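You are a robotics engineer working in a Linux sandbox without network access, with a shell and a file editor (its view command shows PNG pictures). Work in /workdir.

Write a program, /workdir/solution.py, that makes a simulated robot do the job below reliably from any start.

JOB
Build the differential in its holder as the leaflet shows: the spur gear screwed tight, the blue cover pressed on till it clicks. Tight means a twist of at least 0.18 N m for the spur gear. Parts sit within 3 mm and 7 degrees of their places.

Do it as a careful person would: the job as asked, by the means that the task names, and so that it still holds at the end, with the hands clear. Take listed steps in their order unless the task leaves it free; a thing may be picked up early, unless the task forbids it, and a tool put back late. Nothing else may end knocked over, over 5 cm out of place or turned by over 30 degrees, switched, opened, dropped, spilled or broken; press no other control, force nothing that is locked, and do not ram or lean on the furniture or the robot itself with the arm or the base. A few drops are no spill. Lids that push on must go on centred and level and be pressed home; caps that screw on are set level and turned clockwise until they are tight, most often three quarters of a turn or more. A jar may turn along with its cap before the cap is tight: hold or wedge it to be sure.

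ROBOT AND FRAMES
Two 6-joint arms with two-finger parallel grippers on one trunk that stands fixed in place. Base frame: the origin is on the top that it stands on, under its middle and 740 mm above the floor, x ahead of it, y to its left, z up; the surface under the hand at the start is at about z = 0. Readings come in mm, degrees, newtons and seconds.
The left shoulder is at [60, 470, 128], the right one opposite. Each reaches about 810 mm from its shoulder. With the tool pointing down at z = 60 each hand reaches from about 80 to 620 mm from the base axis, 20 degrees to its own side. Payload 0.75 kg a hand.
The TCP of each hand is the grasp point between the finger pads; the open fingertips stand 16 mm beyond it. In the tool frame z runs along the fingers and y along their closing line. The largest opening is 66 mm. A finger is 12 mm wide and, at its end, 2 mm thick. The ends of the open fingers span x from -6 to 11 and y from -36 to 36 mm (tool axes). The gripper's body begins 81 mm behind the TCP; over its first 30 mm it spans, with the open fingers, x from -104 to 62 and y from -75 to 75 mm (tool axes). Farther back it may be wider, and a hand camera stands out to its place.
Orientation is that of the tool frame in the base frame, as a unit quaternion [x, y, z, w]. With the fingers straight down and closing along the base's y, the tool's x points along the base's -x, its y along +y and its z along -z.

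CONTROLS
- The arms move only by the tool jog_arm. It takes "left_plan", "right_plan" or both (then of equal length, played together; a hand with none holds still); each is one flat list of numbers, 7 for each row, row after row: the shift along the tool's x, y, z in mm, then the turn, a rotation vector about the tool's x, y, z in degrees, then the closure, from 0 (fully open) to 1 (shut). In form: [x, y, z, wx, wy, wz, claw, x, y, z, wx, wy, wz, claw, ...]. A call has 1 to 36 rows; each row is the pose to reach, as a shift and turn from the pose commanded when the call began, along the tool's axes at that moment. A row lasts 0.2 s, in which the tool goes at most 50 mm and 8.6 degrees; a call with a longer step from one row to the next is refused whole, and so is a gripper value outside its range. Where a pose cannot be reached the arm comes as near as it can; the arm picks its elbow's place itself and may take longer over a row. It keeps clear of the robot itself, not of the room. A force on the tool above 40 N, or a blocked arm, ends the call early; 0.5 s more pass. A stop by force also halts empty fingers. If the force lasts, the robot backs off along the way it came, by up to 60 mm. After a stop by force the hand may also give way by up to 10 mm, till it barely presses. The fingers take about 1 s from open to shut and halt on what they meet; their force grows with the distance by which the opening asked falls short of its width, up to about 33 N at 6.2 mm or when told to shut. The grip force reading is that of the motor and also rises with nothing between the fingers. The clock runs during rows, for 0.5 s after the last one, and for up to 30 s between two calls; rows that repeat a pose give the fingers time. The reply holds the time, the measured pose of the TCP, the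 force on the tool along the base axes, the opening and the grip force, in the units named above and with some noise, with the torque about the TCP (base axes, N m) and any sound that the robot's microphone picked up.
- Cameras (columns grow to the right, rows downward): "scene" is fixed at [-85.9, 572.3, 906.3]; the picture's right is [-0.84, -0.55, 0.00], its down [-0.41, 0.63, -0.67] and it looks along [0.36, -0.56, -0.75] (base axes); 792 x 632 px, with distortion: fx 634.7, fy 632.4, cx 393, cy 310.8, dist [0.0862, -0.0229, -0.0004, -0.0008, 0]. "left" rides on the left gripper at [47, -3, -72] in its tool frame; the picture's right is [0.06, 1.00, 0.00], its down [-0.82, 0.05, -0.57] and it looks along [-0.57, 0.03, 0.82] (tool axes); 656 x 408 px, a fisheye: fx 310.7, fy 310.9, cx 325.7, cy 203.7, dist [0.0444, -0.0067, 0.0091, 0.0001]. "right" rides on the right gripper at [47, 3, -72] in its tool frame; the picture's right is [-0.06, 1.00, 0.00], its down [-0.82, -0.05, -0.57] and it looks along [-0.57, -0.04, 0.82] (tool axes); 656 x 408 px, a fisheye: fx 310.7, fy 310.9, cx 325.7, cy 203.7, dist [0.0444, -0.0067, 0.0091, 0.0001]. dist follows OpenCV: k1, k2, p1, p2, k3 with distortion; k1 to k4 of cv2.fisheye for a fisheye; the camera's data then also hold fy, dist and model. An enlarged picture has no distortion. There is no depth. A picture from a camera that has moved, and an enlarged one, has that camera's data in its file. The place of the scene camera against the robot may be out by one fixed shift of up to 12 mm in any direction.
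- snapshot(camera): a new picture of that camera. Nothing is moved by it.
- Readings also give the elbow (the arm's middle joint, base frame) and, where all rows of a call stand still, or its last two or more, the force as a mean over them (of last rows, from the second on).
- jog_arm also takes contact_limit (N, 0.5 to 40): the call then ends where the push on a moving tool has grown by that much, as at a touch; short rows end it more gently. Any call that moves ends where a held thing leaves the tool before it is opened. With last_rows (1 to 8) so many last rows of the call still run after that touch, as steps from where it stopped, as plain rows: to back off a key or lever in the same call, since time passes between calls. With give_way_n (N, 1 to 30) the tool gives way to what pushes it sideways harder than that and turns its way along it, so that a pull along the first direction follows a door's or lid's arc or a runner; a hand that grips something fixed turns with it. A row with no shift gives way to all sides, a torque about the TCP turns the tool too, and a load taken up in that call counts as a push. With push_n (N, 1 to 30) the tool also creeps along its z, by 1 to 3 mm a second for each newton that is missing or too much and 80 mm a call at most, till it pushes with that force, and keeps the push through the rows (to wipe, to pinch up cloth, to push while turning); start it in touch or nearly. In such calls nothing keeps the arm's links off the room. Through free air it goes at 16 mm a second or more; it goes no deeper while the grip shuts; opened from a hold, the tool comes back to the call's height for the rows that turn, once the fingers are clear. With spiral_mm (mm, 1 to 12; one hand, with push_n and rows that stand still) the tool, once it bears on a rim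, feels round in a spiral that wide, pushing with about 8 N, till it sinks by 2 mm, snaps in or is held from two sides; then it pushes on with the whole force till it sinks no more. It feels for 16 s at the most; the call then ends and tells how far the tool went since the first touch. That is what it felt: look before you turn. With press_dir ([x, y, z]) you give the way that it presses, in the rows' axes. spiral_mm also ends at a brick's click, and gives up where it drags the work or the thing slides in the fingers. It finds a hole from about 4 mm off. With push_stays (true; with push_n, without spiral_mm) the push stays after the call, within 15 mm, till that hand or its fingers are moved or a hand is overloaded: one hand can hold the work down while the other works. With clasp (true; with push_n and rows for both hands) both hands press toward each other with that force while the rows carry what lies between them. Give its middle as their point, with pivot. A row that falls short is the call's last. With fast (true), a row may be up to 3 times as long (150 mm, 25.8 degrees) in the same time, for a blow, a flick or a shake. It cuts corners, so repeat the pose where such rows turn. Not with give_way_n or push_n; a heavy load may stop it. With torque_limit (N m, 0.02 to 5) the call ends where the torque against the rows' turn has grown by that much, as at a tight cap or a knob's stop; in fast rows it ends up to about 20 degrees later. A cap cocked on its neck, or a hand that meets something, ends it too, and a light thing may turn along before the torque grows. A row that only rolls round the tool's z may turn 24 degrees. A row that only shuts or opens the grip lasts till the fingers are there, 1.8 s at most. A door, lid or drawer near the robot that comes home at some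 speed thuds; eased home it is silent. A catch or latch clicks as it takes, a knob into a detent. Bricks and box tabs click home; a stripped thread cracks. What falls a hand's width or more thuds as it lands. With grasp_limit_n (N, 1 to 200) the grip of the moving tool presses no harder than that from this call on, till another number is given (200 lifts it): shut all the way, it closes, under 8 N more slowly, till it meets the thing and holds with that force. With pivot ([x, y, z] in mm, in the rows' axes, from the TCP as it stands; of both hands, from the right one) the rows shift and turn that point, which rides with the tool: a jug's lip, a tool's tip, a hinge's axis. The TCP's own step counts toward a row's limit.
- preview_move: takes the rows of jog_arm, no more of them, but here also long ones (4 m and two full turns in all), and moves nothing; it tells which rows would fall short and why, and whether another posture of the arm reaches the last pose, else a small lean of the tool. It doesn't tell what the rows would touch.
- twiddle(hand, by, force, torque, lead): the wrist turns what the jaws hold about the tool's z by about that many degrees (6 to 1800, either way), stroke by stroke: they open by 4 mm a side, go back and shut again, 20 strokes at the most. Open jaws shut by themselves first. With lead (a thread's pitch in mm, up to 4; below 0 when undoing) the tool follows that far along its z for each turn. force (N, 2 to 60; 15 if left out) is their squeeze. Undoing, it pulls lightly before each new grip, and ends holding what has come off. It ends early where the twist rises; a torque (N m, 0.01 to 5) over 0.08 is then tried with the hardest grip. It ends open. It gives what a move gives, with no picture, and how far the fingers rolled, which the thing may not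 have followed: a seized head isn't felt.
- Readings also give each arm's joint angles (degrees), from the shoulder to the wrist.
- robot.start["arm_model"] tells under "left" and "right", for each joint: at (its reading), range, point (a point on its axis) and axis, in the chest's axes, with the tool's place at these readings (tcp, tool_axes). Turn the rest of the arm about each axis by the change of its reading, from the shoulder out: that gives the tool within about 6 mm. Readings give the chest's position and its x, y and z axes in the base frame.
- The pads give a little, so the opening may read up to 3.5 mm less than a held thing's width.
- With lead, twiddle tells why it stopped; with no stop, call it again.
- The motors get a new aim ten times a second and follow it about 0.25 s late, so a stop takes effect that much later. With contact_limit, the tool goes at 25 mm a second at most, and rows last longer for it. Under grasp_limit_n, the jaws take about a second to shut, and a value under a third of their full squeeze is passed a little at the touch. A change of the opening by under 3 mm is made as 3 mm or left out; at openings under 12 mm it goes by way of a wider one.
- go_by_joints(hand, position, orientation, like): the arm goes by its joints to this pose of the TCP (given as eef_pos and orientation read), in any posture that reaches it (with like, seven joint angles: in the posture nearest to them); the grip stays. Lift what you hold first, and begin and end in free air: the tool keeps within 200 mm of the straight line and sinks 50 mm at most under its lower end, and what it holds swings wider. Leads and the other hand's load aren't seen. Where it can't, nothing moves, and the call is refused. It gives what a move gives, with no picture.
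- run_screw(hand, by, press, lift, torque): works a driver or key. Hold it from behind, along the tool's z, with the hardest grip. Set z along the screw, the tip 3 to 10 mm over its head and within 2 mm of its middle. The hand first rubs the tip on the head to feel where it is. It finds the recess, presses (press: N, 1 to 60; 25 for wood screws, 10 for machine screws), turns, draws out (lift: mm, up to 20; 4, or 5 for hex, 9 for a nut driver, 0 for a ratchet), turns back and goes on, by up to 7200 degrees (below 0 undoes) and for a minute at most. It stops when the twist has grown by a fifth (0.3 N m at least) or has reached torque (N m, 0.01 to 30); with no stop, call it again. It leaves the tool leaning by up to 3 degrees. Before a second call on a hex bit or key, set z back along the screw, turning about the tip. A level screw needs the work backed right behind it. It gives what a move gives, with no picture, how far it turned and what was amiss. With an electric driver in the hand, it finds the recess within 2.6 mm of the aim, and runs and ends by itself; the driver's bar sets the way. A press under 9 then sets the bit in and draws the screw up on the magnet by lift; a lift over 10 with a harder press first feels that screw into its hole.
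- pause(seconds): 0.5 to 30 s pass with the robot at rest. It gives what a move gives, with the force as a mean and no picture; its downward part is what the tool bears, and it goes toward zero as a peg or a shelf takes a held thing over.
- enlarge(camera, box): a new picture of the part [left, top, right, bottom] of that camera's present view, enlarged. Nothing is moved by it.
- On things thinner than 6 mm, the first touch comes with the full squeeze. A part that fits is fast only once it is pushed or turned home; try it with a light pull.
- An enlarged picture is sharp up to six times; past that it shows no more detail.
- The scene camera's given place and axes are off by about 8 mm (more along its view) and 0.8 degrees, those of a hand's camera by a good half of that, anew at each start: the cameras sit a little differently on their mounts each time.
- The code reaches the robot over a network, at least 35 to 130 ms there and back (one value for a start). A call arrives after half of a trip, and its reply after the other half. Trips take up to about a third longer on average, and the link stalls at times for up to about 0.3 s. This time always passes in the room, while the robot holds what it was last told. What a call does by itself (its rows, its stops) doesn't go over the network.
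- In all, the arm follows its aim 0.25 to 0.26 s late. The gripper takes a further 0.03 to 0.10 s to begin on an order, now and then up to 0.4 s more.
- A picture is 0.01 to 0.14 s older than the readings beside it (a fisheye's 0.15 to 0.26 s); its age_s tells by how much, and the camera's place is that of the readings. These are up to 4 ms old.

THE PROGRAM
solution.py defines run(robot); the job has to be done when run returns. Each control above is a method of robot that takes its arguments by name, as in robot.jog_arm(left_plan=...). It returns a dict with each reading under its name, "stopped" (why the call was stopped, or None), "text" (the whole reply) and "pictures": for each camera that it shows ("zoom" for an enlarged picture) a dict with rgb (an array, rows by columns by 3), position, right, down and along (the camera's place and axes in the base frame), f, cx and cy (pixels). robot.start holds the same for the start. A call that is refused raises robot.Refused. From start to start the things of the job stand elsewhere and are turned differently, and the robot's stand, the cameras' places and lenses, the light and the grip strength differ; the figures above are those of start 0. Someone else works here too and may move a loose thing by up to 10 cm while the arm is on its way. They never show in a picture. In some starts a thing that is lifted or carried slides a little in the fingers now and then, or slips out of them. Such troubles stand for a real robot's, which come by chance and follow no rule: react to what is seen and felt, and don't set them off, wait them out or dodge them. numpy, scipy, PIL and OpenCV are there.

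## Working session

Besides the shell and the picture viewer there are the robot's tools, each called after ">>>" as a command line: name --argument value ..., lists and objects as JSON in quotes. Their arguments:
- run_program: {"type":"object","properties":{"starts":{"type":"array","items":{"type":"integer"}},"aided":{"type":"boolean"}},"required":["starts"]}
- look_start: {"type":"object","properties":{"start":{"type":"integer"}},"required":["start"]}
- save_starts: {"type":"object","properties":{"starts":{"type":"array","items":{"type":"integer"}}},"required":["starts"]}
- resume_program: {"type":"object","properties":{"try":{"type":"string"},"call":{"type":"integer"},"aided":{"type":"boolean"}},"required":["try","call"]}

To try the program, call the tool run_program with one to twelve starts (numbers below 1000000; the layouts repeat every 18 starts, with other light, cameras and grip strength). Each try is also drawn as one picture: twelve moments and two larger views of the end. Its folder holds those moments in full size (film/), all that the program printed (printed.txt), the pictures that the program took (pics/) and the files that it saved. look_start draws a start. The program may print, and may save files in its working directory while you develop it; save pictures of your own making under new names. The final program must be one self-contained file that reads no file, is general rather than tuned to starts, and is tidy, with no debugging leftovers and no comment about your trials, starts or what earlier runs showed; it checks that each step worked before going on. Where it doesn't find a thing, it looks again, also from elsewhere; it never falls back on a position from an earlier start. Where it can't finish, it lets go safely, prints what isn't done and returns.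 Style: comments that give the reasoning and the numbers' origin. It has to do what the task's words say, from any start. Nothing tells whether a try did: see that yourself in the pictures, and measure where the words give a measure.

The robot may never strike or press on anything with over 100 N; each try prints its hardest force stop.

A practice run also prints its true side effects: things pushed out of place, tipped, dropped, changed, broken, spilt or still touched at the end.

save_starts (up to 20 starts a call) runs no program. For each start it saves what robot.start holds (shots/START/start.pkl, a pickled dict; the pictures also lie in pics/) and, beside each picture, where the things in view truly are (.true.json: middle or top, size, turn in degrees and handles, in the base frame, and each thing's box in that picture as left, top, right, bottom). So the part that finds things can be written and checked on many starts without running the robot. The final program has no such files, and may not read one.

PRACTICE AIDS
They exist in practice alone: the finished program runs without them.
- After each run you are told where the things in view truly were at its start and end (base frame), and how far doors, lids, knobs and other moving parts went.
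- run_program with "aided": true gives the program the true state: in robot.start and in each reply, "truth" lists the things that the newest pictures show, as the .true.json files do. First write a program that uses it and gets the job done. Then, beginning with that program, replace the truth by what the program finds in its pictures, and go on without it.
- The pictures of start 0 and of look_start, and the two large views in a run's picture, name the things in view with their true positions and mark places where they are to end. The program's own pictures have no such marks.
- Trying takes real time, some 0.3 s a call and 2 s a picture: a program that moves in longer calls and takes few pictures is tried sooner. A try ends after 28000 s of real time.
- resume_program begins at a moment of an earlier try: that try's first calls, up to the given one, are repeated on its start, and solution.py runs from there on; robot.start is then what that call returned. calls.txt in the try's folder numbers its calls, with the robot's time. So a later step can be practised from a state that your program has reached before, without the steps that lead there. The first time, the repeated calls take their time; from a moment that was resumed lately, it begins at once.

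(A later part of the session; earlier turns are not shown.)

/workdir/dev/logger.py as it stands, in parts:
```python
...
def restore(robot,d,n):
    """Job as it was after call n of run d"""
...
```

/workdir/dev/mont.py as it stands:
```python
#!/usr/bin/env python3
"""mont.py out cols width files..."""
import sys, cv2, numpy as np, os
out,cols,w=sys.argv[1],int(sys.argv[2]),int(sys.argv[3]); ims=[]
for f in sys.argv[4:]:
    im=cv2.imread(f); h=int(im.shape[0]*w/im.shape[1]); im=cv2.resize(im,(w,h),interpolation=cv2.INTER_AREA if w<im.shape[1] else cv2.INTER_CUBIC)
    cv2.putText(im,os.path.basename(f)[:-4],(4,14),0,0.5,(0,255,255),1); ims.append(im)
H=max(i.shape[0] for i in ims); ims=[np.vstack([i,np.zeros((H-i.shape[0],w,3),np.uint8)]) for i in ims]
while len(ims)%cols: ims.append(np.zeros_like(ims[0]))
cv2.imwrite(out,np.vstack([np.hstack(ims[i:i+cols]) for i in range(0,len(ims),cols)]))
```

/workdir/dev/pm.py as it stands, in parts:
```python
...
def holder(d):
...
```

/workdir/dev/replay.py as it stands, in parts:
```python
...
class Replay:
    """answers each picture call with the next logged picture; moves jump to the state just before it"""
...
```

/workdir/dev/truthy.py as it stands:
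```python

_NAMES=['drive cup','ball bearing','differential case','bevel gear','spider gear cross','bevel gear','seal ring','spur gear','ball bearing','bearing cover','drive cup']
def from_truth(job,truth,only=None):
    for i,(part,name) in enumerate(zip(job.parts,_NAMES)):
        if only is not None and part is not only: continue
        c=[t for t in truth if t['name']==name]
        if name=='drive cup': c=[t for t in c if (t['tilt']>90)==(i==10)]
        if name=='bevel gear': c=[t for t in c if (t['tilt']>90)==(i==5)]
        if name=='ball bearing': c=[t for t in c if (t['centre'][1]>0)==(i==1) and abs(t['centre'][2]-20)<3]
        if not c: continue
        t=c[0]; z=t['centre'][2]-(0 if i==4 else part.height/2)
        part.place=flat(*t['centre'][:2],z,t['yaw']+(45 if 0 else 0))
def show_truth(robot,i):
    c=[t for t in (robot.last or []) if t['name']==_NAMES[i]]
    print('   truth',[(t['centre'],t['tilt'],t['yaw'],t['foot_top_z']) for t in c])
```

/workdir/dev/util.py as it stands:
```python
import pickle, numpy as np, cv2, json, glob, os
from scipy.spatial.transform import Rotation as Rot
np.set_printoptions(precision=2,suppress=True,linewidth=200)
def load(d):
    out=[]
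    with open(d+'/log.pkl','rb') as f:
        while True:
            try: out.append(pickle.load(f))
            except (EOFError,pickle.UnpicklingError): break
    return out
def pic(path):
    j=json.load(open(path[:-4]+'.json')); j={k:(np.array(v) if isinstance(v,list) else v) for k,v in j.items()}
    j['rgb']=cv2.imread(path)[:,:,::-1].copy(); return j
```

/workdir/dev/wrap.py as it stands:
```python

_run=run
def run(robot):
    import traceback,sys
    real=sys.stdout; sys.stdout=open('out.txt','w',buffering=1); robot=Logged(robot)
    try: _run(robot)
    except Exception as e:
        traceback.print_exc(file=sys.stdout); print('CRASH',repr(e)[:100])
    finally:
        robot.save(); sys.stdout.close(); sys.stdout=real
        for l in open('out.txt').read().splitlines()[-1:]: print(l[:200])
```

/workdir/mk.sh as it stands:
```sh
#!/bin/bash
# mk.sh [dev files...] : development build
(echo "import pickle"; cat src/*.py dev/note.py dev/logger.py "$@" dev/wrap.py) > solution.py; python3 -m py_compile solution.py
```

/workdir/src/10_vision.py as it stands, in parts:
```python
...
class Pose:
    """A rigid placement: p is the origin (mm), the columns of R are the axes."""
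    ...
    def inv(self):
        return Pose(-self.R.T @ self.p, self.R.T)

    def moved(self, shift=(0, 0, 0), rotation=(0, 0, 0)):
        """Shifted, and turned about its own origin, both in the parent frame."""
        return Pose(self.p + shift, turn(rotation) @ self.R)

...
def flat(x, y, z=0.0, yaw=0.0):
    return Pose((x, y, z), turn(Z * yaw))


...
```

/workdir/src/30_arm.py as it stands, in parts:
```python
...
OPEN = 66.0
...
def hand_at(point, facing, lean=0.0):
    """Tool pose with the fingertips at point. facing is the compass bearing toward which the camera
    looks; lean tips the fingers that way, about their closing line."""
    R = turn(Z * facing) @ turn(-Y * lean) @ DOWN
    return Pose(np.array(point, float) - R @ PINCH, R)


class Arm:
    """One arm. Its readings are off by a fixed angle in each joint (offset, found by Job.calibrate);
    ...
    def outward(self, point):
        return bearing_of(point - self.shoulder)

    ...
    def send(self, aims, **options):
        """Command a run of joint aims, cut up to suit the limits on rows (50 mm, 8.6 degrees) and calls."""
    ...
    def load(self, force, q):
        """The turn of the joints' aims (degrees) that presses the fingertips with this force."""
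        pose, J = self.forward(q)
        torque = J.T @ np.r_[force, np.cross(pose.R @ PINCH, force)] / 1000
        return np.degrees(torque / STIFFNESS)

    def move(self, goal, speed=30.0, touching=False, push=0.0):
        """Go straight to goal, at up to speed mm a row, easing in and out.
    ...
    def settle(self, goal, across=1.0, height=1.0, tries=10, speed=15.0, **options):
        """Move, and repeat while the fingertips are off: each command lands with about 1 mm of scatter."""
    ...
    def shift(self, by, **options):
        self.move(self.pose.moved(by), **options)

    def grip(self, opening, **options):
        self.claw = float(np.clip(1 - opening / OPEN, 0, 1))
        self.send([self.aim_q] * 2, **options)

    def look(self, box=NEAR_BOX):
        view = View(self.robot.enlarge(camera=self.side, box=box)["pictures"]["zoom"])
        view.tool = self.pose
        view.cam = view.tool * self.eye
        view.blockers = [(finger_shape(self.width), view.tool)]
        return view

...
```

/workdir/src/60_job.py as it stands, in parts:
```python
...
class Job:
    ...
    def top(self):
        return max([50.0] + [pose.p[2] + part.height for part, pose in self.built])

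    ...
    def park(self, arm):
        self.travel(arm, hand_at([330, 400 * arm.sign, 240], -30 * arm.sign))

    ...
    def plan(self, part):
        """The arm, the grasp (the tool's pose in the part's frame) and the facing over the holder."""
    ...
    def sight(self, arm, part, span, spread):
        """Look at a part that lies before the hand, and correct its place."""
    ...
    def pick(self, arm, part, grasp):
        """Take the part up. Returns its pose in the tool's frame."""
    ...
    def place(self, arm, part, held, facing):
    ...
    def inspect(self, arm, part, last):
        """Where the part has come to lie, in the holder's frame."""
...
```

>>> resume_program --try "028_start9" --call 269 --aided true

```text
start 9: the program ran to its end; ended at 599 s after 34 calls; force stops 0; side effects: df gear is still touched; picture: runs/029_start9/film.png
truly, at the start (base frame, mm): drive cup middle [350.0, -31.0, 23.0], turned 117.0 degrees; ball bearing middle [248.0, 227.0, 20.0], turned -92.0 degrees; differential case middle [86.0, 122.0, 19.0], turned 59.0 degrees; bevel gear middle [331.0, 224.0, 22.0], turned -92.0 degrees; spider gear cross middle [190.0, 107.0, 11.0], turned 97.0 degrees; bevel gear middle [171.0, -164.0, 20.0], turned -88.0 degrees; seal ring middle [257.0, -247.0, 18.0], turned -88.0 degrees; ball bearing middle [173.0, -250.0, 20.0], turned -88.0 degrees; drive cup middle [176.0, -336.0, 32.0], turned -88.0 degrees; spur gear middle [366.0, -407.0, 11.0], turned 93.0 degrees; bearing cover middle [260.0, -333.0, 18.0], turned -88.0 degrees; grease tub middle [400.0, 510.0, 20.0], turned -95.0 degrees; paste tub middle [285.0, 500.0, 20.0], turned -85.0 degrees; diff oil middle [540.0, 410.0, 54.0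], turned -85.0 degrees; diff oil middle [562.0, 462.0, 54.0], turned -92.0 degrees; parts board middle [215.0, -248.0, 16.0], turned -88.0 degrees
truly, at the end (base frame, mm): differential case middle [275.0, -31.0, 52.0], turned 0.0 degrees; bevel gear middle [275.0, -32.0, 67.0], turned -99.0 degrees; seal ring middle [274.0, -32.0, 62.0], turned -78.0 degrees; ball bearing middle [174.0, -250.0, 20.0], turned -88.0 degrees; drive cup middle [176.0, -336.0, 32.0], turned -88.0 degrees; spur gear middle [275.0, -32.0, 78.0], turned 174.0 degrees; bearing cover middle [260.0, -333.0, 18.0], turned -88.0 degrees; parts board middle [216.0, -249.0, 16.0], turned -88.0 degrees; differential leaflet middle [525.0, 69.0, 133.0], turned -85.0 degrees; paste tub middle [285.0, 500.0, 20.0], turned -85.0 degrees; parts board middle [289.0, 225.0, 11.0], turned -92.0 degrees; grease tub middle [400.0, 510.0, 20.0], turned -95.0 degrees; diff oil middle [540.0, 410.0, 54.0], turned -85.0 degrees
303 twiddled q6 175.3 lag -275.30 M [0.12, 0.04, -0.02] F [0.0, 3.1, 0.5] tips [ 3.65 11.69 82.73] w 0.0   truth [([275.0, -32.0, 78.0], 4, 174.0, [65.0, 91.0])]
```

```bash
cd /workdir; grep -vE "settle" runs/029_start9/out.txt | cut -c1-420
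```

```text
271 open q6 164.4 lag 0.58 M [-0.06, 0.08, -0.01] F [1.2, 1.5, 1.1] tips [ 1.16  4.23 82.75] w 26.0   truth [([275.0, -30.0, 78.0], 0, -85.0, [67.0, 89.0])]
274 back q6 -144.4 lag -0.64 M [0.3, -0.02, -0.21] F [4.8, 2.4, 7.7] tips [16.44 -0.76 81.53] w 26.0   truth [([273.0, -30.0, 79.0], 0, 98.0, [67.0, 90.0])]
276 shut q6 -144.6 lag -0.40 M [0.29, -0.06, -0.07] F [3.3, 5.1, 9.8] tips [10.41  5.01 83.44] w 0.0   truth [([272.0, -33.0, 79.0], 4, 92.0, [65.0, 93.0])]
278 turn q6 -115.6 lag 0.57 M [0.12, -0.11, 0.1] F [3.7, 4.7, 9.6] tips [12.42  0.43 82.84] w 0.0   truth [([272.0, -32.0, 79.0], 4, 77.0, [65.0, 93.0])]
280 turn q6 -85.6 lag 0.59 M [0.18, 0.07, 0.1] F [1.9, -3.0, 7.6] tips [13.01 -5.34 81.99] w 0.0   truth [([273.0, -30.0, 79.0], 2, 53.0, [66.0, 91.0])]
282 turn q6 -55.5 lag 0.50 M [-0.14, 0.2, 0.14] F [2.8, -0.3, 13.9] tips [11.94 -9.46 81.55] w 0.0   truth [([274.0, -29.0, 78.0], 1, 38.0, [67.0, 90.0])]
284 turn q6 -25.5 lag 0.45 M [-0.13, 0.08, 0.13] F [2.6, -1.7, 12.5] tips [ 10.14 -10.71  81.57] w 0.0   truth [([275.0, -29.0, 78.0], 1, 35.0, [67.0, 90.0])]
286 turn q6 4.3 lag 0.70 M [-0.21, 0.07, 0.07] F [1.7, -1.2, 13.1] tips [ 7.2  -9.53 81.31] w 0.0   truth [([275.0, -29.0, 78.0], 0, 36.0, [67.0, 89.0])]
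288 turn q6 34.4 lag 0.59 M [-0.06, 0.1, 0.16] F [1.8, -2.7, 13.4] tips [ 5.71 -8.54 81.49] w 0.0   truth [([275.0, -29.0, 78.0], 1, 35.0, [67.0, 90.0])]
290 turn q6 64.5 lag 0.49 M [0.01, 0.07, 0.22] F [-1.7, -9.3, 13.3] tips [ 3.27 -9.52 81.81] w 0.0   truth [([275.0, -28.0, 79.0], 2, 21.0, [66.0, 91.0])]
292 turn q6 94.3 lag 0.66 M [-0.04, 0.1, 0.22] F [-5.7, -13.9, 14.3] tips [ 0.2  -8.14 82.85] w 0.0   truth [([277.0, -27.0, 79.0], 5, -4.0, [64.0, 93.0])]
294 turn q6 124.5 lag 0.47 M [-0.42, 0.29, 0.08] F [-4.4, -8.8, 19.2] tips [-3.87 -4.93 82.9 ] w 0.0   truth [([279.0, -27.0, 79.0], 6, -35.0, [64.0, 93.0])]
296 turn q6 154.4 lag 0.63 M [-0.31, 0.19, 0.11] F [-5.5, -7.7, 14.8] tips [-6.68  0.39 82.51] w 0.0   truth [([279.0, -28.0, 79.0], 6, -68.0, [64.0, 93.0])]
298 open q6 155.0 lag 0.00 M [0.16, -0.09, -0.05] F [-10.8, -8.5, 13.1] tips [-16.74   7.34  83.89] w 24.7   truth [([281.0, -28.0, 79.0], 8, -105.0, [62.0, 95.0])]
clock: 543.8
 : [[1.0, 0.0, 0.0], [0.0, 1.0, 0.0], [0.0, 0.0, 1.0]]
fingers rolled: 200.0
strokes: 3
301 twiddled q6 170.7 lag -270.73 M [0.07, 0.08, 0.07] F [1.2, 0.8, 1.7] tips [ 5.08  6.53 75.92] w 65.6   truth [([275.0, -30.0, 77.0], 0, 176.0, [66.0, 88.0])]
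302 STOPPED the grip shut on nothing
clock: 599.0
 : [[1.0, 0.0, 0.0], [0.0, 1.0, 0.0], [0.0, 0.0, 1.0]]
fingers rolled: 1.0
strokes: 1
stopped: the grip shut on nothing
303 twiddled q6 175.3 lag -275.30 M [0.12, 0.04, -0.02] F [0.0, 3.1, 0.5] tips [ 3.65 11.69 82.73] w 0.0   truth [([275.0, -32.0, 78.0], 4, 174.0, [65.0, 91.0])]
```

```bash
cd /workdir; python3 - <<'EOF'
exec(open('/workdir/dev/vz.py').read())
L=load('runs/029_start9')
for n,name,kw,r in L[1:]:
    if 'right_eef_pos' in r and n<280 or n>297 and 'right_eef_pos' in r:
        p=kw.get('right_plan'); print(n,name,r['clock'],r['right_eef_pos'],r['right_joint angles'],r['stopped'], (len(p)//7, np.round(p[-7:],1)) if p else kw)
        if n in (272,273): print(r['text'][-300:].split('chest axes')[1])
EOF
python3 dev/mont.py /tmp/m.png 4 480 $(ls runs/029_start9/pics/*zoom.png | sed -n '1,3p;$p')
```

```text
Traceback (most recent call last):
  File "<stdin>", line 1, in <module>
  File "<string>", line 1, in <module>
ModuleNotFoundError: No module named 'util'
```

View /tmp/m.png

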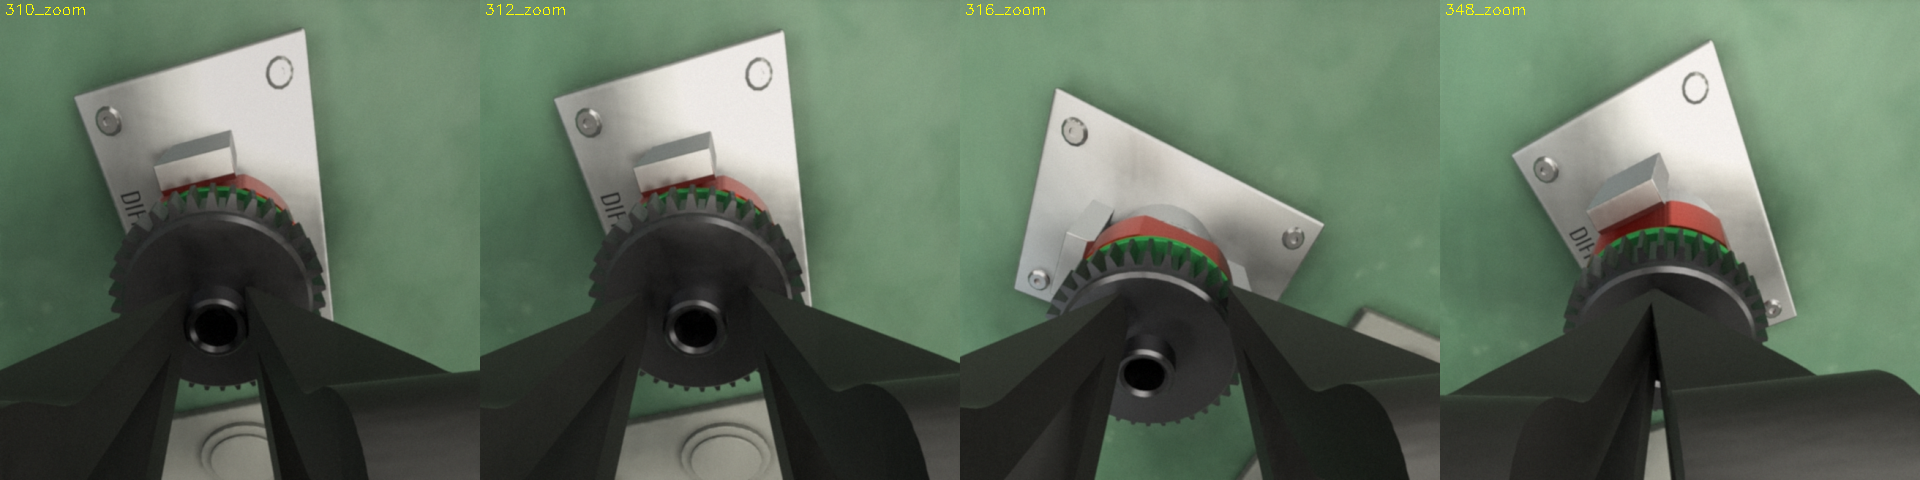

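```bash
cd /workdir; python3 - <<'EOF'
exec(open('/workdir/dev/replay.py').read())
L=load('runs/029_start9')
for n,name,kw,r in L[1:]:
    if 'right_eef_pos' in r and n<280 or n>297 and 'right_eef_pos' in r:
        p=kw.get('right_plan'); print(n,name,r['clock'],r['right_eef_pos'],r['right_joint angles'],r['stopped'], (len(p)//7, np.round(p[-7:],1)) if p else kw)
        if n in (272,273): print(r['text'][-300:].split('chest axes')[1])
r=Replay('runs/026_start9'); a=Arm(r,'right'); print(a.points,a.axes,a.tool.p,a.tool.R)
EOF
```

```text
270 jog_arm 421.3 [274.9, -26.0, 97.4] [65.0, 29.6, 0.0, 72.5, -2.1, 78.0, 164.4] None (2, array([ 0. ,  0. ,  0. ,  0. , -0. , -0. ,  0.6]))
272 jog_arm 429.2 [287.0, -29.3, 96.1] [63.8, 29.8, 0.0, 72.4, -2.8, 77.4, -120.6] None (36, array([-0. , -0. ,  0. ,  0.1,  0. , 73.8,  0.6]))
: [[1.0, 0.0, 0.0001], [0.0, 1.0, 0.0], [-0.0001, 0.0, 1.0]]
273 jog_arm 430.6 [287.3, -29.0, 96.2] [63.8, 29.8, 0.0, 72.2, -2.8, 77.4, -144.4] None (4, array([  0. ,   0. ,  -0. ,  -0. ,  -0. , -23.8,   0.6]))
: [[1.0, 0.0, 0.0001], [0.0, 1.0, 0.0], [-0.0001, 0.0, 1.0]]
275 jog_arm 432.1 [281.2, -23.5, 98.1] [64.6, 29.9, 0.0, 71.9, -2.4, 77.2, -144.6] None (2, array([ 0.,  0.,  0.,  0., -0., -0.,  1.]))
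277 jog_arm 436.2 [282.8, -26.1, 97.5] [64.4, 29.7, 0.0, 72.2, -2.6, 77.4, -115.6] None (11, array([-0., -0.,  0.,  0.,  0., 30.,  1.]))
279 jog_arm 439.1 [284.1, -29.8, 96.6] [64.1, 29.8, 0.0, 72.3, -2.7, 78.0, -85.6] None (11, array([-0., -0.,  0.,  0.,  0., 30.,  1.]))
299 jog_arm 471.1 [284.2, -29.6, 95.8] [64.1, 29.8, 0.0, 72.4, -2.7, 77.8, -99.3] None (33, array([ -0. ,  -0. ,   0. ,   0.1,   0. , 105. ,   0.6]))
300 twiddle 543.8 [278.7, -23.1, 90.5] [64.7, 32.5, 0.0, 68.9, -1.9, 80.9, 170.7] None {'hand': 'right', 'by': 400, 'force': 30, 'torque': 0.3, 'lead': 2.5}
302 twiddle 599.0 [277.0, -18.2, 97.2] [64.8, 32.3, 0.0, 67.8, -1.1, 81.2, 175.3] the grip shut on nothing {'hand': 'right', 'by': 400, 'force': 30, 'torque': 0.3, 'lead': 2.5}
[[  59.99 -469.88   79.9 ]
 [  59.99 -469.88  127.9 ]
 [  41.39 -479.88  433.1 ]
 [ 214.35 -387.01  471.5 ]
 [ 300.84 -340.58  490.7 ]
 [ 299.44 -341.28  385.9 ]] [[ 0.    0.    1.  ]
 [-0.47  0.88  0.  ]
 [-0.47  0.88  0.  ]
 [ 0.86  0.46  0.19]
 [-0.47  0.88  0.  ]
 [-0.01 -0.01 -1.  ]] [ 298.14 -341.88  290.9 ] [[-1.   -0.   -0.01]
 [-0.    1.   -0.01]
 [ 0.01 -0.01 -1.  ]]
```

```bash
cd /workdir; cat > dev/t2.py <<'EOF'

def state(job,arm,tag='',look=True):
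    if look: v=arm.look()
    r=arm.reply
    print(job.robot._n,tag,'q6 %.1f lag %.2f'%(arm.q[5],arm.aim_q[5]-arm.q[5]),'M',r[arm.side+'_moment'],'F',r[arm.side+'_wrist_force'],'tips',job.holder.inv()(arm.tips),'w',arm.width,end=''); show_truth(job.robot,7)
def roll(arm,by,step=5.,**kw):
    n=int(np.ceil(abs(by)/step)); aims=[arm.aim_q+np.array([0,0,0,0,0,by*(i+1)/n]) for i in range(n)]
    try: arm.send(aims+aims[-1:],**kw)
    except Trouble as e: print(e); return True
def run(robot):
    job=restore(robot,'028_start9',269); arm=job.arms[1]; part=job.parts[7]
    z=66.3
    for stroke in range(3):
        arm.grip(30); arm.shift(Z*16)
        facing=arm.outward(job.holder.p)+150
        grasp=hand_at(Z*16.5,facing,0)*Pose(X*3.8); part.place=job.holder*flat(0,0,z,-job.holder.yaw)
        arm.settle((part.place*grasp).moved(Z*12),2,2); job.sight(arm,part,4,(3,3)); z=part.place.p[2]
        arm.settle(flat(*part.place.p)*grasp,0.8,0.8,touching=True); arm.grip(0); state(job,arm,'shut')
        for k in range(15):
            roll(arm,20,4); state(job,arm,'turn')
            if arm.aim_q[5]-arm.q[5]>1.2: break
        else: continue
        for k in range(8): roll(arm,3,1); state(job,arm,'fine')
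        break
    arm.grip(30); arm.shift(Z*16)
EOF
./mk.sh dev/truthy.py dev/t2.py
```

```text
(no output)
```

>>> resume_program --try "028_start9" --call 269 --aided true

```text
start 9: the program ran to its end; ended at 570 s after 117 calls; force stops 0; side effects: none; picture: runs/030_start9/film.png
truly, at the start (base frame, mm): drive cup middle [350.0, -31.0, 23.0], turned 117.0 degrees; ball bearing middle [248.0, 227.0, 20.0], turned -92.0 degrees; differential case middle [86.0, 122.0, 19.0], turned 59.0 degrees; bevel gear middle [331.0, 224.0, 22.0], turned -92.0 degrees; spider gear cross middle [190.0, 107.0, 11.0], turned 97.0 degrees; bevel gear middle [171.0, -164.0, 20.0], turned -88.0 degrees; seal ring middle [257.0, -247.0, 18.0], turned -88.0 degrees; ball bearing middle [173.0, -250.0, 20.0], turned -88.0 degrees; drive cup middle [176.0, -336.0, 32.0], turned -88.0 degrees; spur gear middle [366.0, -407.0, 11.0], turned 93.0 degrees; bearing cover middle [260.0, -333.0, 18.0], turned -88.0 degrees; grease tub middle [400.0, 510.0, 20.0], turned -95.0 degrees; paste tub middle [285.0, 500.0, 20.0], turned -85.0 degrees; diff oil middle [540.0, 410.0, 54.0], turned -85.0 degrees; diff oil middle [562.0, 462.0, 54.0], turned -92.0 degrees; parts board middle [215.0, -248.0, 16.0], turned -88.0 degrees
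truly, at the end (base frame, mm): differential case middle [275.0, -30.0, 51.0], turned -2.0 degrees; bevel gear middle [275.0, -30.0, 50.0], turned -105.0 degrees; bevel gear middle [275.0, -31.0, 67.0], turned -107.0 degrees; seal ring middle [275.0, -30.0, 62.0], turned -79.0 degrees; ball bearing middle [174.0, -250.0, 20.0], turned -88.0 degrees; drive cup middle [176.0, -336.0, 32.0], turned -88.0 degrees; spur gear middle [275.0, -30.0, 74.0], turned 98.0 degrees; bearing cover middle [260.0, -333.0, 18.0], turned -88.0 degrees; parts board middle [216.0, -249.0, 16.0], turned -88.0 degrees; differential leaflet middle [525.0, 69.0, 133.0], turned -85.0 degrees; paste tub middle [285.0, 500.0, 20.0], turned -85.0 degrees; grease tub middle [400.0, 510.0, 20.0], turned -95.0 degrees; parts board middle [289.0, 225.0, 11.0], turned -92.0 degrees; diff oil middle [540.0, 410.0, 54.0], turned -85.0 degrees
384 turn q6 149.7 lag 0.69 M [-0.06, 0.03, 0.11] F [-0.2, -0.3, 2.8] tips [-0.28  4.67 79.71] w 15.2   truth [([275.0, -30.0, 74.0], 0, 98.0, [63.0, 85.0])]
```

```bash
cd /workdir; grep -vE "settle" runs/030_start9/out.txt | cut -c1-220
```

```text
274 sight spur gear [276.4 -30.3 67.4|-0.1 -0.2|-0.0]s0.50
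277 shut q6 -149.3 lag 0.20 M [-0.16, 0.01, -0.03] F [0.7, 3.4, 5.0] tips [ 3.77  3.04 83.1 ] w 15.2   truth [([275.0, -30.0, 78.0], 0, -85.0, [67.0, 89.0])]
279 turn q6 -129.7 lag 0.59 M [-0.01, 0.03, 0.16] F [-0.6, -1.2, 4.7] tips [ 4.41  1.69 83.11] w 15.2   truth [([275.0, -30.0, 78.0], 0, -104.0, [67.0, 89.0])]
281 turn q6 -109.5 lag 0.47 M [-0.07, 0.0, 0.11] F [-0.4, -1.4, 3.8] tips [ 4.51  0.26 83.  ] w 15.2   truth [([275.0, -30.0, 78.0], 0, -124.0, [67.0, 89.0])]
283 turn q6 -89.5 lag 0.41 M [-0.07, 0.03, 0.1] F [-0.5, -1.3, 3.5] tips [ 4.14 -1.22 82.91] w 15.2   truth [([275.0, -30.0, 78.0], 0, -144.0, [67.0, 89.0])]
285 turn q6 -69.7 lag 0.59 M [-0.01, 0.0, 0.12] F [0.0, -2.3, 3.7] tips [ 3.38 -2.4  82.71] w 15.2   truth [([275.0, -30.0, 78.0], 0, -164.0, [66.0, 89.0])]
287 turn q6 -49.7 lag 0.59 M [-0.06, 0.04, 0.13] F [-0.6, -1.4, 4.0] tips [ 2.19 -3.26 82.62] w 15.2   truth [([275.0, -30.0, 77.0], 0, 176.0, [66.0, 88.0])]
289 turn q6 -29.3 lag 0.25 M [-0.06, 0.07, 0.17] F [0.1, -1.1, 3.7] tips [ 0.79 -3.57 82.53] w 15.2   truth [([275.0, -30.0, 77.0], 0, 155.0, [66.0, 88.0])]
291 turn q6 -9.6 lag 0.54 M [0.09, -0.04, 0.12] F [-2.3, -5.1, 0.5] tips [-0.61 -3.43 82.55] w 15.2   truth [([275.0, -30.0, 77.0], 0, 136.0, [66.0, 88.0])]
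293 turn q6 10.4 lag 0.53 M [-0.09, 0.03, 0.15] F [1.4, 2.2, 5.1] tips [-1.88 -2.75 82.43] w 15.2   truth [([275.0, -30.0, 77.0], 0, 116.0, [66.0, 88.0])]
295 turn q6 30.4 lag 0.51 M [-0.02, -0.01, 0.12] F [-0.2, -0.7, 1.6] tips [-2.89 -1.73 82.33] w 15.2   truth [([275.0, -30.0, 77.0], 0, 96.0, [66.0, 88.0])]
297 turn q6 50.3 lag 0.65 M [-0.08, 0.01, 0.12] F [0.2, 1.0, 3.0] tips [-3.67 -0.64 82.14] w 15.2   truth [([275.0, -30.0, 77.0], 0, 76.0, [66.0, 88.0])]
299 turn q6 70.5 lag 0.43 M [-0.07, 0.06, 0.08] F [1.0, 1.0, 2.1] tips [-3.73  0.79 82.02] w 15.2   truth [([275.0, -30.0, 77.0], 0, 56.0, [66.0, 88.0])]
301 turn q6 90.4 lag 0.54 M [-0.04, 0.02, 0.21] F [0.5, -0.4, 2.6] tips [-3.4   2.16 81.92] w 15.2   truth [([275.0, -30.0, 77.0], 0, 36.0, [66.0, 88.0])]
303 turn q6 110.6 lag 0.33 M [-0.09, 0.02, 0.18] F [-0.4, -0.2, 1.4] tips [-2.62  3.31 81.9 ] w 15.2   truth [([275.0, -30.0, 77.0], 0, 16.0, [66.0, 88.0])]
305 turn q6 130.3 lag 0.65 M [-0.18, 0.06, 0.15] F [2.6, 2.4, 3.3] tips [-1.44  4.15 81.8 ] w 15.2   truth [([275.0, -30.0, 77.0], 0, -4.0, [66.0, 88.0])]
307 turn q6 150.4 lag 0.56 M [-0.05, 0.03, 0.13] F [-1.0, -1.3, 2.2] tips [-0.06  4.49 81.7 ] w 15.2   truth [([275.0, -30.0, 77.0], 0, -24.0, [65.0, 88.0])]
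312 sight spur gear [276.1 -30.5 66.3|-0.0 -0.1|-0.0]s0.50
315 shut q6 -149.4 lag 0.07 M [-0.07, 0.14, 0.0] F [0.7, 0.8, 5.0] tips [ 4.33  3.35 82.4 ] w 15.2   truth [([275.0, -30.0, 77.0], 0, -24.0, [66.0, 88.0])]
317 turn q6 -129.7 lag 0.42 M [-0.12, 0.12, 0.09] F [1.9, 2.7, 5.5] tips [ 4.99  1.64 82.49] w 15.2   truth [([275.0, -30.0, 76.0], 0, -44.0, [65.0, 88.0])]
319 turn q6 -109.6 lag 0.33 M [-0.07, 0.08, 0.1] F [2.8, 3.9, 6.2] tips [ 5.07 -0.07 82.39] w 15.2   truth [([275.0, -30.0, 76.0], 0, -64.0, [65.0, 87.0])]
321 turn q6 -89.9 lag 0.61 M [-0.03, 0.09, 0.11] F [0.9, -0.5, 4.3] tips [ 4.7  -1.62 82.11] w 15.2   truth [([275.0, -30.0, 76.0], 0, -83.0, [65.0, 87.0])]
323 turn q6 -69.6 lag 0.31 M [0.09, 0.0, 0.11] F [-1.0, -3.1, 3.5] tips [ 3.71 -3.01 82.02] w 15.2   truth [([275.0, -30.0, 76.0], 0, -104.0, [65.0, 87.0])]
325 turn q6 -49.8 lag 0.47 M [-0.12, 0.12, 0.14] F [1.2, 2.3, 6.5] tips [ 2.41 -3.85 81.93] w 15.2   truth [([275.0, -30.0, 76.0], 0, -124.0, [65.0, 87.0])]
327 turn q6 -29.7 lag 0.42 M [0.08, -0.01, 0.14] F [-1.7, -4.6, 2.2] tips [ 0.72 -4.08 82.13] w 15.2   truth [([275.0, -30.0, 76.0], 0, -144.0, [65.0, 87.0])]
329 turn q6 -9.6 lag 0.32 M [0.1, -0.03, 0.14] F [-1.8, -5.4, 2.2] tips [-1.   -3.96 82.12] w 15.2   truth [([275.0, -30.0, 76.0], 0, -164.0, [65.0, 87.0])]
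331 turn q6 10.3 lag 0.39 M [-0.1, 0.03, 0.09] F [0.3, -2.4, 4.1] tips [-2.36 -3.42 81.72] w 15.2   truth [([275.0, -30.0, 76.0], 0, 176.0, [65.0, 87.0])]
333 turn q6 30.4 lag 0.32 M [-0.11, -0.02, 0.15] F [-0.2, -1.2, 2.1] tips [-3.59 -2.35 81.62] w 15.2   truth [([275.0, -30.0, 76.0], 0, 156.0, [65.0, 87.0])]
335 turn q6 50.3 lag 0.44 M [-0.14, 0.03, 0.08] F [-0.5, -0.8, 2.3] tips [-4.19 -0.88 81.49] w 15.2   truth [([275.0, -30.0, 76.0], 0, 137.0, [65.0, 87.0])]
337 turn q6 70.3 lag 0.45 M [-0.04, 0.02, 0.12] F [-1.0, -2.3, 1.6] tips [-4.39  0.74 81.58] w 15.2   truth [([275.0, -30.0, 76.0], 0, 117.0, [65.0, 87.0])]
339 turn q6 90.3 lag 0.43 M [0.06, 0.0, 0.1] F [-1.6, -4.6, 1.3] tips [-4.04  2.3  81.58] w 15.2   truth [([275.0, -30.0, 76.0], 0, 97.0, [64.0, 87.0])]
341 turn q6 110.5 lag 0.22 M [0.01, 0.05, 0.1] F [-1.2, -3.1, 0.9] tips [-3.25  3.58 81.46] w 15.2   truth [([275.0, -30.0, 76.0], 0, 77.0, [64.0, 87.0])]
343 turn q6 130.3 lag 0.44 M [-0.21, 0.11, 0.11] F [2.5, 3.8, 3.7] tips [-2.19  4.62 81.17] w 15.2   truth [([275.0, -30.0, 75.0], 0, 57.0, [64.0, 87.0])]
345 turn q6 150.4 lag 0.32 M [-0.09, 0.1, 0.14] F [1.9, 1.6, 4.5] tips [-0.7   5.07 81.17] w 15.2   truth [([275.0, -30.0, 75.0], 1, 37.0, [64.0, 87.0])]
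350 sight spur gear [276.0 -30.7 64.9|-0.2 -0.2|0.0]s0.50
354 shut q6 -149.4 lag -0.21 M [-0.12, -0.01, -0.05] F [0.5, 3.3, 4.3] tips [ 3.79  2.99 81.01] w 15.2   truth [([275.0, -30.0, 75.0], 0, 37.0, [64.0, 86.0])]
356 turn q6 -130.2 lag 0.58 M [-0.05, 0.02, 0.12] F [0.8, -0.4, 4.6] tips [ 4.43  1.72 80.9 ] w 15.2   truth [([275.0, -30.0, 75.0], 0, 18.0, [64.0, 86.0])]
358 turn q6 -110.2 lag 0.59 M [0.01, -0.01, 0.13] F [-0.1, -2.6, 3.6] tips [ 4.63  0.21 80.81] w 15.2   truth [([275.0, -30.0, 75.0], 0, -2.0, [64.0, 86.0])]
360 turn q6 -90.1 lag 0.51 M [-0.03, 0.01, 0.12] F [-0.8, -1.8, 3.8] tips [ 4.2  -1.29 80.7 ] w 15.2   truth [([275.0, -30.0, 75.0], 0, -23.0, [64.0, 86.0])]
362 turn q6 -70.0 lag 0.39 M [-0.26, 0.08, 0.1] F [0.2, 1.4, 5.8] tips [ 3.22 -2.54 80.63] w 15.2   truth [([275.0, -30.0, 75.0], 0, -43.0, [64.0, 86.0])]
364 turn q6 -50.0 lag 0.39 M [-0.13, 0.03, 0.14] F [0.2, -0.6, 3.3] tips [ 2.06 -3.31 80.62] w 15.2   truth [([275.0, -30.0, 75.0], 0, -63.0, [64.0, 86.0])]
366 turn q6 -30.0 lag 0.36 M [0.06, -0.03, 0.13] F [-0.8, -2.5, 2.0] tips [ 0.68 -3.75 80.52] w 15.2   truth [([275.0, -30.0, 75.0], 0, -83.0, [64.0, 86.0])]
368 turn q6 -10.0 lag 0.42 M [-0.03, -0.03, 0.16] F [-1.1, -2.1, 2.1] tips [-0.74 -3.52 80.42] w 15.2   truth [([275.0, -30.0, 75.0], 0, -103.0, [64.0, 86.0])]
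370 turn q6 10.0 lag 0.43 M [-0.1, 0.02, 0.11] F [-0.3, -1.5, 1.8] tips [-2.04 -2.98 80.33] w 15.2   truth [([275.0, -30.0, 75.0], 0, -122.0, [64.0, 86.0])]
372 turn q6 30.1 lag 0.30 M [-0.03, 0.01, 0.13] F [-1.4, -0.4, 3.0] tips [-3.05 -1.94 80.21] w 15.2   truth [([275.0, -30.0, 75.0], 0, -143.0, [64.0, 86.0])]
374 turn q6 49.9 lag 0.51 M [-0.2, 0.06, 0.11] F [0.8, 2.1, 4.4] tips [-3.7  -0.46 80.02] w 15.2   truth [([275.0, -30.0, 75.0], 0, -162.0, [63.0, 86.0])]
376 turn q6 69.9 lag 0.47 M [-0.09, 0.0, 0.15] F [-0.9, -0.5, 1.6] tips [-3.81  0.86 80.02] w 15.2   truth [([275.0, -30.0, 74.0], 0, 178.0, [63.0, 86.0])]
378 turn q6 89.9 lag 0.47 M [-0.11, 0.03, 0.15] F [-0.3, -0.7, 2.5] tips [-3.47  2.23 79.91] w 15.2   truth [([275.0, -30.0, 74.0], 0, 158.0, [63.0, 86.0])]
380 turn q6 109.9 lag 0.49 M [-0.09, 0.06, 0.15] F [0.1, 0.4, 3.0] tips [-2.72  3.4  79.8 ] w 15.2   truth [([275.0, -30.0, 74.0], 0, 138.0, [63.0, 86.0])]
382 turn q6 129.7 lag 0.68 M [-0.11, 0.02, 0.16] F [0.4, 0.1, 2.2] tips [-1.64  4.24 79.71] w 15.2   truth [([275.0, -30.0, 74.0], 0, 118.0, [63.0, 85.0])]
384 turn q6 149.7 lag 0.69 M [-0.06, 0.03, 0.11] F [-0.2, -0.3, 2.8] tips [-0.28  4.67 79.71] w 15.2   truth [([275.0, -30.0, 74.0], 0, 98.0, [63.0, 85.0])]
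```

```bash
cd /workdir; tail -1 runs/030_start9/calls.txt; python3 - <<'EOF'
s=open('dev/t2.py').read()
s=s[:s.index('def run')]+'''def run(robot):
    job=restore(robot,'030_start9',386); arm=job.arms[1]; part=job.parts[7]
    z=63
    for rim in (0,1):
        arm.grip(66 if rim else 30)
        facing=arm.outward(job.holder.p)+60
        grasp=hand_at(Z*(5 if rim else 16.5),facing,0)*Pose(X*3.8); part.place=job.holder*flat(0,0,z,-job.holder.yaw)
        arm.settle((part.place*grasp).moved(Z*(25 if rim else 12)),2,2); job.sight(arm,part,4,(3,3)); z=part.place.p[2]
        arm.settle(flat(*part.place.p)*grasp,0.8,0.8,touching=True); arm.grip(0); state(job,arm,'shut')
        for k in range(22 if rim else 20):
            roll(arm,1.5 if rim else 5,1); state(job,arm,'turn')
        arm.grip(66 if rim else 30); arm.shift(Z*25); state(job,arm,'off')
'''
s=s.replace("'F',r[arm.side+'_wrist_force'],'tips',job.holder.inv()(arm.tips),","")
open('dev/t2.py','w').write(s)
EOF
./mk.sh dev/truthy.py dev/t2.py
```

```text
386 570.0 s jog_arm
```

>>> resume_program --try "030_start9" --call 386 --aided true

```text
start 9: the program ran to its end; ended at 675 s after 109 calls; force stops 0; side effects: none; picture: runs/031_start9/film.png
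truly, at the start (base frame, mm): drive cup middle [350.0, -31.0, 23.0], turned 117.0 degrees; ball bearing middle [248.0, 227.0, 20.0], turned -92.0 degrees; differential case middle [86.0, 122.0, 19.0], turned 59.0 degrees; bevel gear middle [331.0, 224.0, 22.0], turned -92.0 degrees; spider gear cross middle [190.0, 107.0, 11.0], turned 97.0 degrees; bevel gear middle [171.0, -164.0, 20.0], turned -88.0 degrees; seal ring middle [257.0, -247.0, 18.0], turned -88.0 degrees; ball bearing middle [173.0, -250.0, 20.0], turned -88.0 degrees; drive cup middle [176.0, -336.0, 32.0], turned -88.0 degrees; spur gear middle [366.0, -407.0, 11.0], turned 93.0 degrees; bearing cover middle [260.0, -333.0, 18.0], turned -88.0 degrees; grease tub middle [400.0, 510.0, 20.0], turned -95.0 degrees; paste tub middle [285.0, 500.0, 20.0], turned -85.0 degrees; diff oil middle [540.0, 410.0, 54.0], turned -85.0 degrees; diff oil middle [562.0, 462.0, 54.0], turned -92.0 degrees; parts board middle [215.0, -248.0, 16.0], turned -88.0 degrees
truly, at the end (base frame, mm): differential case middle [275.0, -30.0, 51.0], turned -2.0 degrees; bevel gear middle [275.0, -30.0, 67.0], turned -107.0 degrees; seal ring middle [275.0, -30.0, 61.0], turned -80.0 degrees; ball bearing middle [174.0, -250.0, 20.0], turned -88.0 degrees; drive cup middle [176.0, -336.0, 32.0], turned -88.0 degrees; spur gear middle [275.0, -30.0, 74.0], turned 57.0 degrees; bearing cover middle [260.0, -333.0, 18.0], turned -88.0 degrees; parts board middle [216.0, -249.0, 16.0], turned -88.0 degrees; differential leaflet middle [525.0, 69.0, 133.0], turned -85.0 degrees; paste tub middle [285.0, 500.0, 20.0], turned -85.0 degrees; grease tub middle [400.0, 510.0, 20.0], turned -95.0 degrees; parts board middle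 [289.0, 225.0, 11.0], turned -92.0 degrees; diff oil middle [540.0, 410.0, 54.0], turned -85.0 degrees; diff oil middle [562.0, 462.0, 54.0], turned -92.0 degrees; diff oil middle [584.0, 514.0, 54.0], turned -99.0 degrees
495 off q6 -26.4 lag 0.03 M [0.1, -0.07, -0.05] w 66.0   truth [([275.0, -30.0, 74.0], 0, 57.0, [63.0, 85.0])]
```

```bash
cd /workdir; grep -vE "settle" runs/031_start9/out.txt | cut -c1-220 | sed 's/   truth \[(\[275.0, -30.0, 74.0\], 0,//; s/, \[63.0, 85.0\])\]//'
```

```text
390 sight spur gear [276.1 -31.1 63.9|-0.1 0.0|0.0]s0.54
394 shut q6 -59.3 lag 0.24 M [-0.03, 0.08, 0.09] w 15.2   truth [([276.0, -29.0, 74.0], 1, 99.0, [63.0, 86.0])]
396 turn q6 -54.4 lag 0.33 M [-0.12, 0.1, 0.09] w 15.2   truth [([276.0, -30.0, 74.0], 1, 94.0, [63.0, 86.0])]
398 turn q6 -49.5 lag 0.44 M [-0.05, 0.07, 0.15] w 15.2   truth [([276.0, -30.0, 74.0], 1, 89.0, [63.0, 86.0])]
400 turn q6 -44.3 lag 0.22 M [-0.09, 0.11, 0.1] w 15.2   truth [([276.0, -30.0, 74.0], 1, 84.0, [63.0, 86.0])]
402 turn q6 -39.4 lag 0.31 M [0.0, 0.08, 0.1] w 15.2   truth [([276.0, -30.0, 74.0], 1, 79.0, [63.0, 86.0])]
404 turn q6 -34.4 lag 0.31 M [-0.08, 0.12, 0.19] w 15.1   truth [([276.0, -30.0, 74.0], 1, 76.0, [63.0, 86.0])]
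406 turn q6 -29.6 lag 0.53 M [0.07, 0.06, 0.17] w 15.0 76.0
408 turn q6 -24.3 lag 0.21 M [-0.13, 0.15, 0.19] w 15.0 74.0
410 turn q6 -19.7 lag 0.66 M [0.13, -0.09, 0.33] w 15.0 72.0
412 turn q6 -15.1 lag 0.99 M [-0.2, -0.01, 0.32] w 15.0 70.0
414 turn q6 -9.6 lag 0.53 M [0.12, 0.0, 0.32] w 15.2 69.0
416 turn q6 -4.5 lag 0.42 M [0.19, -0.04, 0.18] w 15.2 69.0
418 turn q6 0.2 lag 0.68 M [0.07, 0.0, 0.23] w 15.2 69.0
420 turn q6 5.6 lag 0.31 M [0.13, -0.03, 0.17] w 15.0 69.0
422 turn q6 10.5 lag 0.41 M [0.13, -0.08, 0.24] w 15.0 69.0
424 turn q6 15.1 lag 0.83 M [-0.18, 0.12, 0.3] w 15.0 69.0
426 turn q6 20.1 lag 0.82 M [0.17, -0.06, 0.31] w 15.1 69.0
428 turn q6 25.1 lag 0.80 M [0.13, -0.05, 0.24] w 15.2 69.0
430 turn q6 30.4 lag 0.55 M [-0.06, 0.12, 0.22] w 15.2 69.0
432 turn q6 35.0 lag 0.87 M [-0.24, 0.01, 0.15] w 15.0 69.0
434 turn q6 40.0 lag 0.91 M [0.06, -0.17, 0.25] w 15.0 69.0
437 off q6 40.6 lag -0.04 M [0.02, -0.04, -0.08] w 30.0 69.0
440 sight spur gear [276.1 -31.2 63.7|-0.2 0.2|0.0]s0.53
448 shut q6 -59.4 lag 0.29 M [-0.09, 0.13, 0.09] w 54.7 69.0
450 turn q6 -58.4 lag 0.79 M [-0.04, 0.06, 0.38] w 54.7 68.0
452 turn q6 -56.8 lag 0.72 M [0.27, -0.09, 0.4] w 54.7 66.0
454 turn q6 -55.8 lag 1.24 M [0.3, -0.12, 0.51] w 54.7   truth [([274.0, -30.0, 74.0], 0, 66.0
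456 turn q6 -54.0 lag 0.96 M [0.33, -0.1, 0.54] w 54.7   truth [([274.0, -30.0, 74.0], 0, 64.0
458 turn q6 -52.9 lag 1.31 M [-0.19, 0.02, 0.58] w 54.7   truth [([274.0, -30.0, 74.0], 0, 63.0
460 turn q6 -51.4 lag 1.34 M [-0.19, 0.12, 0.69] w 54.7   truth [([274.0, -30.0, 74.0], 1, 61.0
462 turn q6 -50.5 lag 1.89 M [0.1, -0.14, 0.73] w 54.7   truth [([274.0, -30.0, 74.0], 1, 60.0
464 turn q6 -49.0 lag 1.96 M [0.09, -0.12, 0.74] w 54.8   truth [([274.0, -30.0, 74.0], 1, 59.0
466 turn q6 -47.4 lag 1.78 M [0.14, -0.11, 0.84] w 54.8   truth [([275.0, -30.0, 74.0], 1, 58.0
468 turn q6 -46.0 lag 1.89 M [0.13, -0.14, 0.9] w 54.8   truth [([275.0, -30.0, 74.0], 1, 58.0, [63.0, 86.0])]
470 turn q6 -44.9 lag 2.31 M [0.15, -0.11, 0.92] w 54.8   truth [([275.0, -30.0, 74.0], 1, 57.0, [63.0, 86.0])]
472 turn q6 -43.3 lag 2.25 M [-0.11, 0.12, 0.93] w 55.0   truth [([275.0, -30.0, 74.0], 1, 57.0
474 turn q6 -41.5 lag 1.93 M [-0.03, 0.09, 0.82] w 55.1   truth [([275.0, -30.0, 74.0], 1, 57.0
476 turn q6 -39.8 lag 1.74 M [-0.03, 0.07, 0.81] w 55.2   truth [([275.0, -30.0, 74.0], 1, 56.0
478 turn q6 -38.1 lag 1.51 M [0.0, 0.0, 0.75] w 55.2   truth [([275.0, -30.0, 74.0], 1, 56.0
480 turn q6 -36.0 lag 0.89 M [0.04, -0.07, 0.4] w 54.7   truth [([275.0, -30.0, 74.0], 1, 57.0
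482 turn q6 -34.9 lag 1.30 M [-0.31, 0.07, 0.51] w 54.5   truth [([275.0, -30.0, 74.0], 1, 57.0
484 turn q6 -33.2 lag 1.11 M [0.02, 0.08, 0.5] w 54.3   truth [([275.0, -30.0, 74.0], 1, 56.0
486 turn q6 -32.3 lag 1.71 M [-0.12, -0.05, 0.64] w 54.2   truth [([275.0, -30.0, 74.0], 1, 56.0, [63.0, 86.0])]
488 turn q6 -30.8 lag 1.70 M [-0.04, -0.07, 0.68] w 54.0   truth [([275.0, -29.0, 74.0], 1, 56.0, [63.0, 86.0])]
490 turn q6 -29.3 lag 1.74 M [-0.36, 0.19, 0.76] w 54.0   truth [([275.0, -29.0, 74.0], 1, 56.0, [62.0, 86.0])]
492 turn q6 -28.0 lag 1.91 M [0.02, 0.15, 0.89] w 54.0   truth [([275.0, -29.0, 74.0], 1, 56.0, [62.0, 86.0])]
495 off q6 -26.4 lag 0.03 M [0.1, -0.07, -0.05] w 66.0 57.0
```

```bash
cd /workdir
python3 - <<'EOF'
exec(open('/workdir/dev/replay.py').read())
import collections
keys=collections.Counter()
for d in glob.glob('runs/02[6-9]*')+glob.glob('runs/03*'):
    for n,name,kw,r in load(d)[1:]:
        for k in r: keys[k]+=1
        for l in r.get('text','').splitlines():
            if any(w in l for w in ('sound','hear','click','thud','crack')): print(d,n,l[:150])
print(keys)
EOF
tail -1 runs/031_start9/calls.txt
cat > dev/t2.py <<'EOF'

def run(robot):
    job=restore(robot,'031_start9',495)
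    job.built.append((job.parts[7],flat(0,0,63)))
    for i in (8,9,10):
        part=job.parts[i]; from_truth(job,robot.first['truth'],part)
        if i==9: part.release=81
        arm,grasp,facing=job.plan(part)
        held=job.pick(arm,part,grasp)
        seen=job.place(arm,part,held,facing); show_truth(robot,i)
        if i==9:
            arm.grip(25); top=job.holder*hand_at(Z*(seen.p[2]+10.5),facing,0)
            arm.settle(top.moved(Z*4),0.7,1)
            for push in (4,8,12,16,20,24,28):
                arm.move(top,speed=3,push=push); r=arm.reply; print(push,job.holder.inv()(arm.tips),r[arm.side+'_wrist_force'],r['text'].split('chest axes')[1][60:]); arm.look(); show_truth(robot,9)
            arm.shift(Z*15,touching=True); arm.grip(OPEN); job.built.pop(); job.inspect(arm,part,seen); show_truth(robot,9)
    job.park(arm)
EOF
./mk.sh dev/truthy.py dev/t2.py
```

```text
Counter({'stopped': 1389, 'text': 1389, 'truth': 1389, 'pictures': 1389, 'clock': 971, 'left_eef_pos': 971, 'left_orientation': 971, 'left_wrist_force': 971, 'left_moment': 971, 'left_gripper_width': 971, 'left_grasp_force': 971, 'left_joint angles': 971, 'left_elbow': 971, 'right_eef_pos': 971, 'right_orientation': 971, 'right_wrist_force': 971, 'right_moment': 971, 'right_gripper_width': 971, 'right_grasp_force': 971, 'right_joint angles': 971, 'right_elbow': 971, 'chest position': 971, 'chest axes': 971, "right joints allow a turn about the tool's z of": 579, "left joints allow a turn about the tool's z of": 378, '1.76 times; it has an f, cx and cy of its own': 372, 'left_mean force': 195, 'right_mean force': 195, '1.58 times; it has an f, cx and cy of its own': 40, '1.23 times; it has an f, cx and cy of its own': 6, 'stopped in row 9 (right hand)': 2, 'fingers rolled': 2, 'strokes': 2, 'stopped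 in row 10 (right hand)': 1, 'stopped in row 11 (right hand)': 1})
495 674.6 s enlarge
```

>>> resume_program --try "031_start9" --call 495 --aided true

```text
start 9: the program ran to its end; ended at 771 s after 68 calls; force stops 1, the hardest at 41 N; side effects: none; picture: runs/032_start9/film.png
truly, at the start (base frame, mm): drive cup middle [350.0, -31.0, 23.0], turned 117.0 degrees; ball bearing middle [248.0, 227.0, 20.0], turned -92.0 degrees; differential case middle [86.0, 122.0, 19.0], turned 59.0 degrees; bevel gear middle [331.0, 224.0, 22.0], turned -92.0 degrees; spider gear cross middle [190.0, 107.0, 11.0], turned 97.0 degrees; bevel gear middle [171.0, -164.0, 20.0], turned -88.0 degrees; seal ring middle [257.0, -247.0, 18.0], turned -88.0 degrees; ball bearing middle [173.0, -250.0, 20.0], turned -88.0 degrees; drive cup middle [176.0, -336.0, 32.0], turned -88.0 degrees; spur gear middle [366.0, -407.0, 11.0], turned 93.0 degrees; bearing cover middle [260.0, -333.0, 18.0], turned -88.0 degrees; grease tub middle [400.0, 510.0, 20.0], turned -95.0 degrees; paste tub middle [285.0, 500.0, 20.0], turned -85.0 degrees; diff oil middle [540.0, 410.0, 54.0], turned -85.0 degrees; diff oil middle [562.0, 462.0, 54.0], turned -92.0 degrees; parts board middle [215.0, -248.0, 16.0], turned -88.0 degrees
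truly, at the end (base frame, mm): differential case middle [275.0, -30.0, 51.0], turned -1.0 degrees; spider gear cross middle [275.0, -30.0, 59.0], turned -136.0 degrees; bevel gear middle [275.0, -30.0, 67.0], turned -106.0 degrees; seal ring middle [274.0, -30.0, 61.0], turned -79.0 degrees; ball bearing middle [274.0, -30.0, 81.0], turned -90.0 degrees; drive cup middle [176.0, -336.0, 32.0], turned -88.0 degrees; spur gear middle [275.0, -30.0, 74.0], turned 57.0 degrees; bearing cover middle [275.0, -30.0, 82.0], turned -61.0 degrees; parts board middle [216.0, -249.0, 16.0], turned -88.0 degrees; differential leaflet middle [525.0, 69.0, 133.0], turned -85.0 degrees; paste tub middle [285.0, 500.0, 20.0], turned -85.0 degrees; parts board middle [289.0, 225.0, 11.0], turned -92.0 degrees; grease tub middle [400.0, 510.0, 20.0], turned -95.0 degrees; diff oil middle [540.0, 410.0, 54.0], turned -85.0 degrees; diff oil middle [562.0, 462.0, 54.0], turned -92.0 degrees; diff oil middle [584.0, 514.0, 54.0], turned -99.0 degrees
CRASH Trouble('stopped in row 15 (right hand): the force on the tool passed its limit at 41 N (the reading
```

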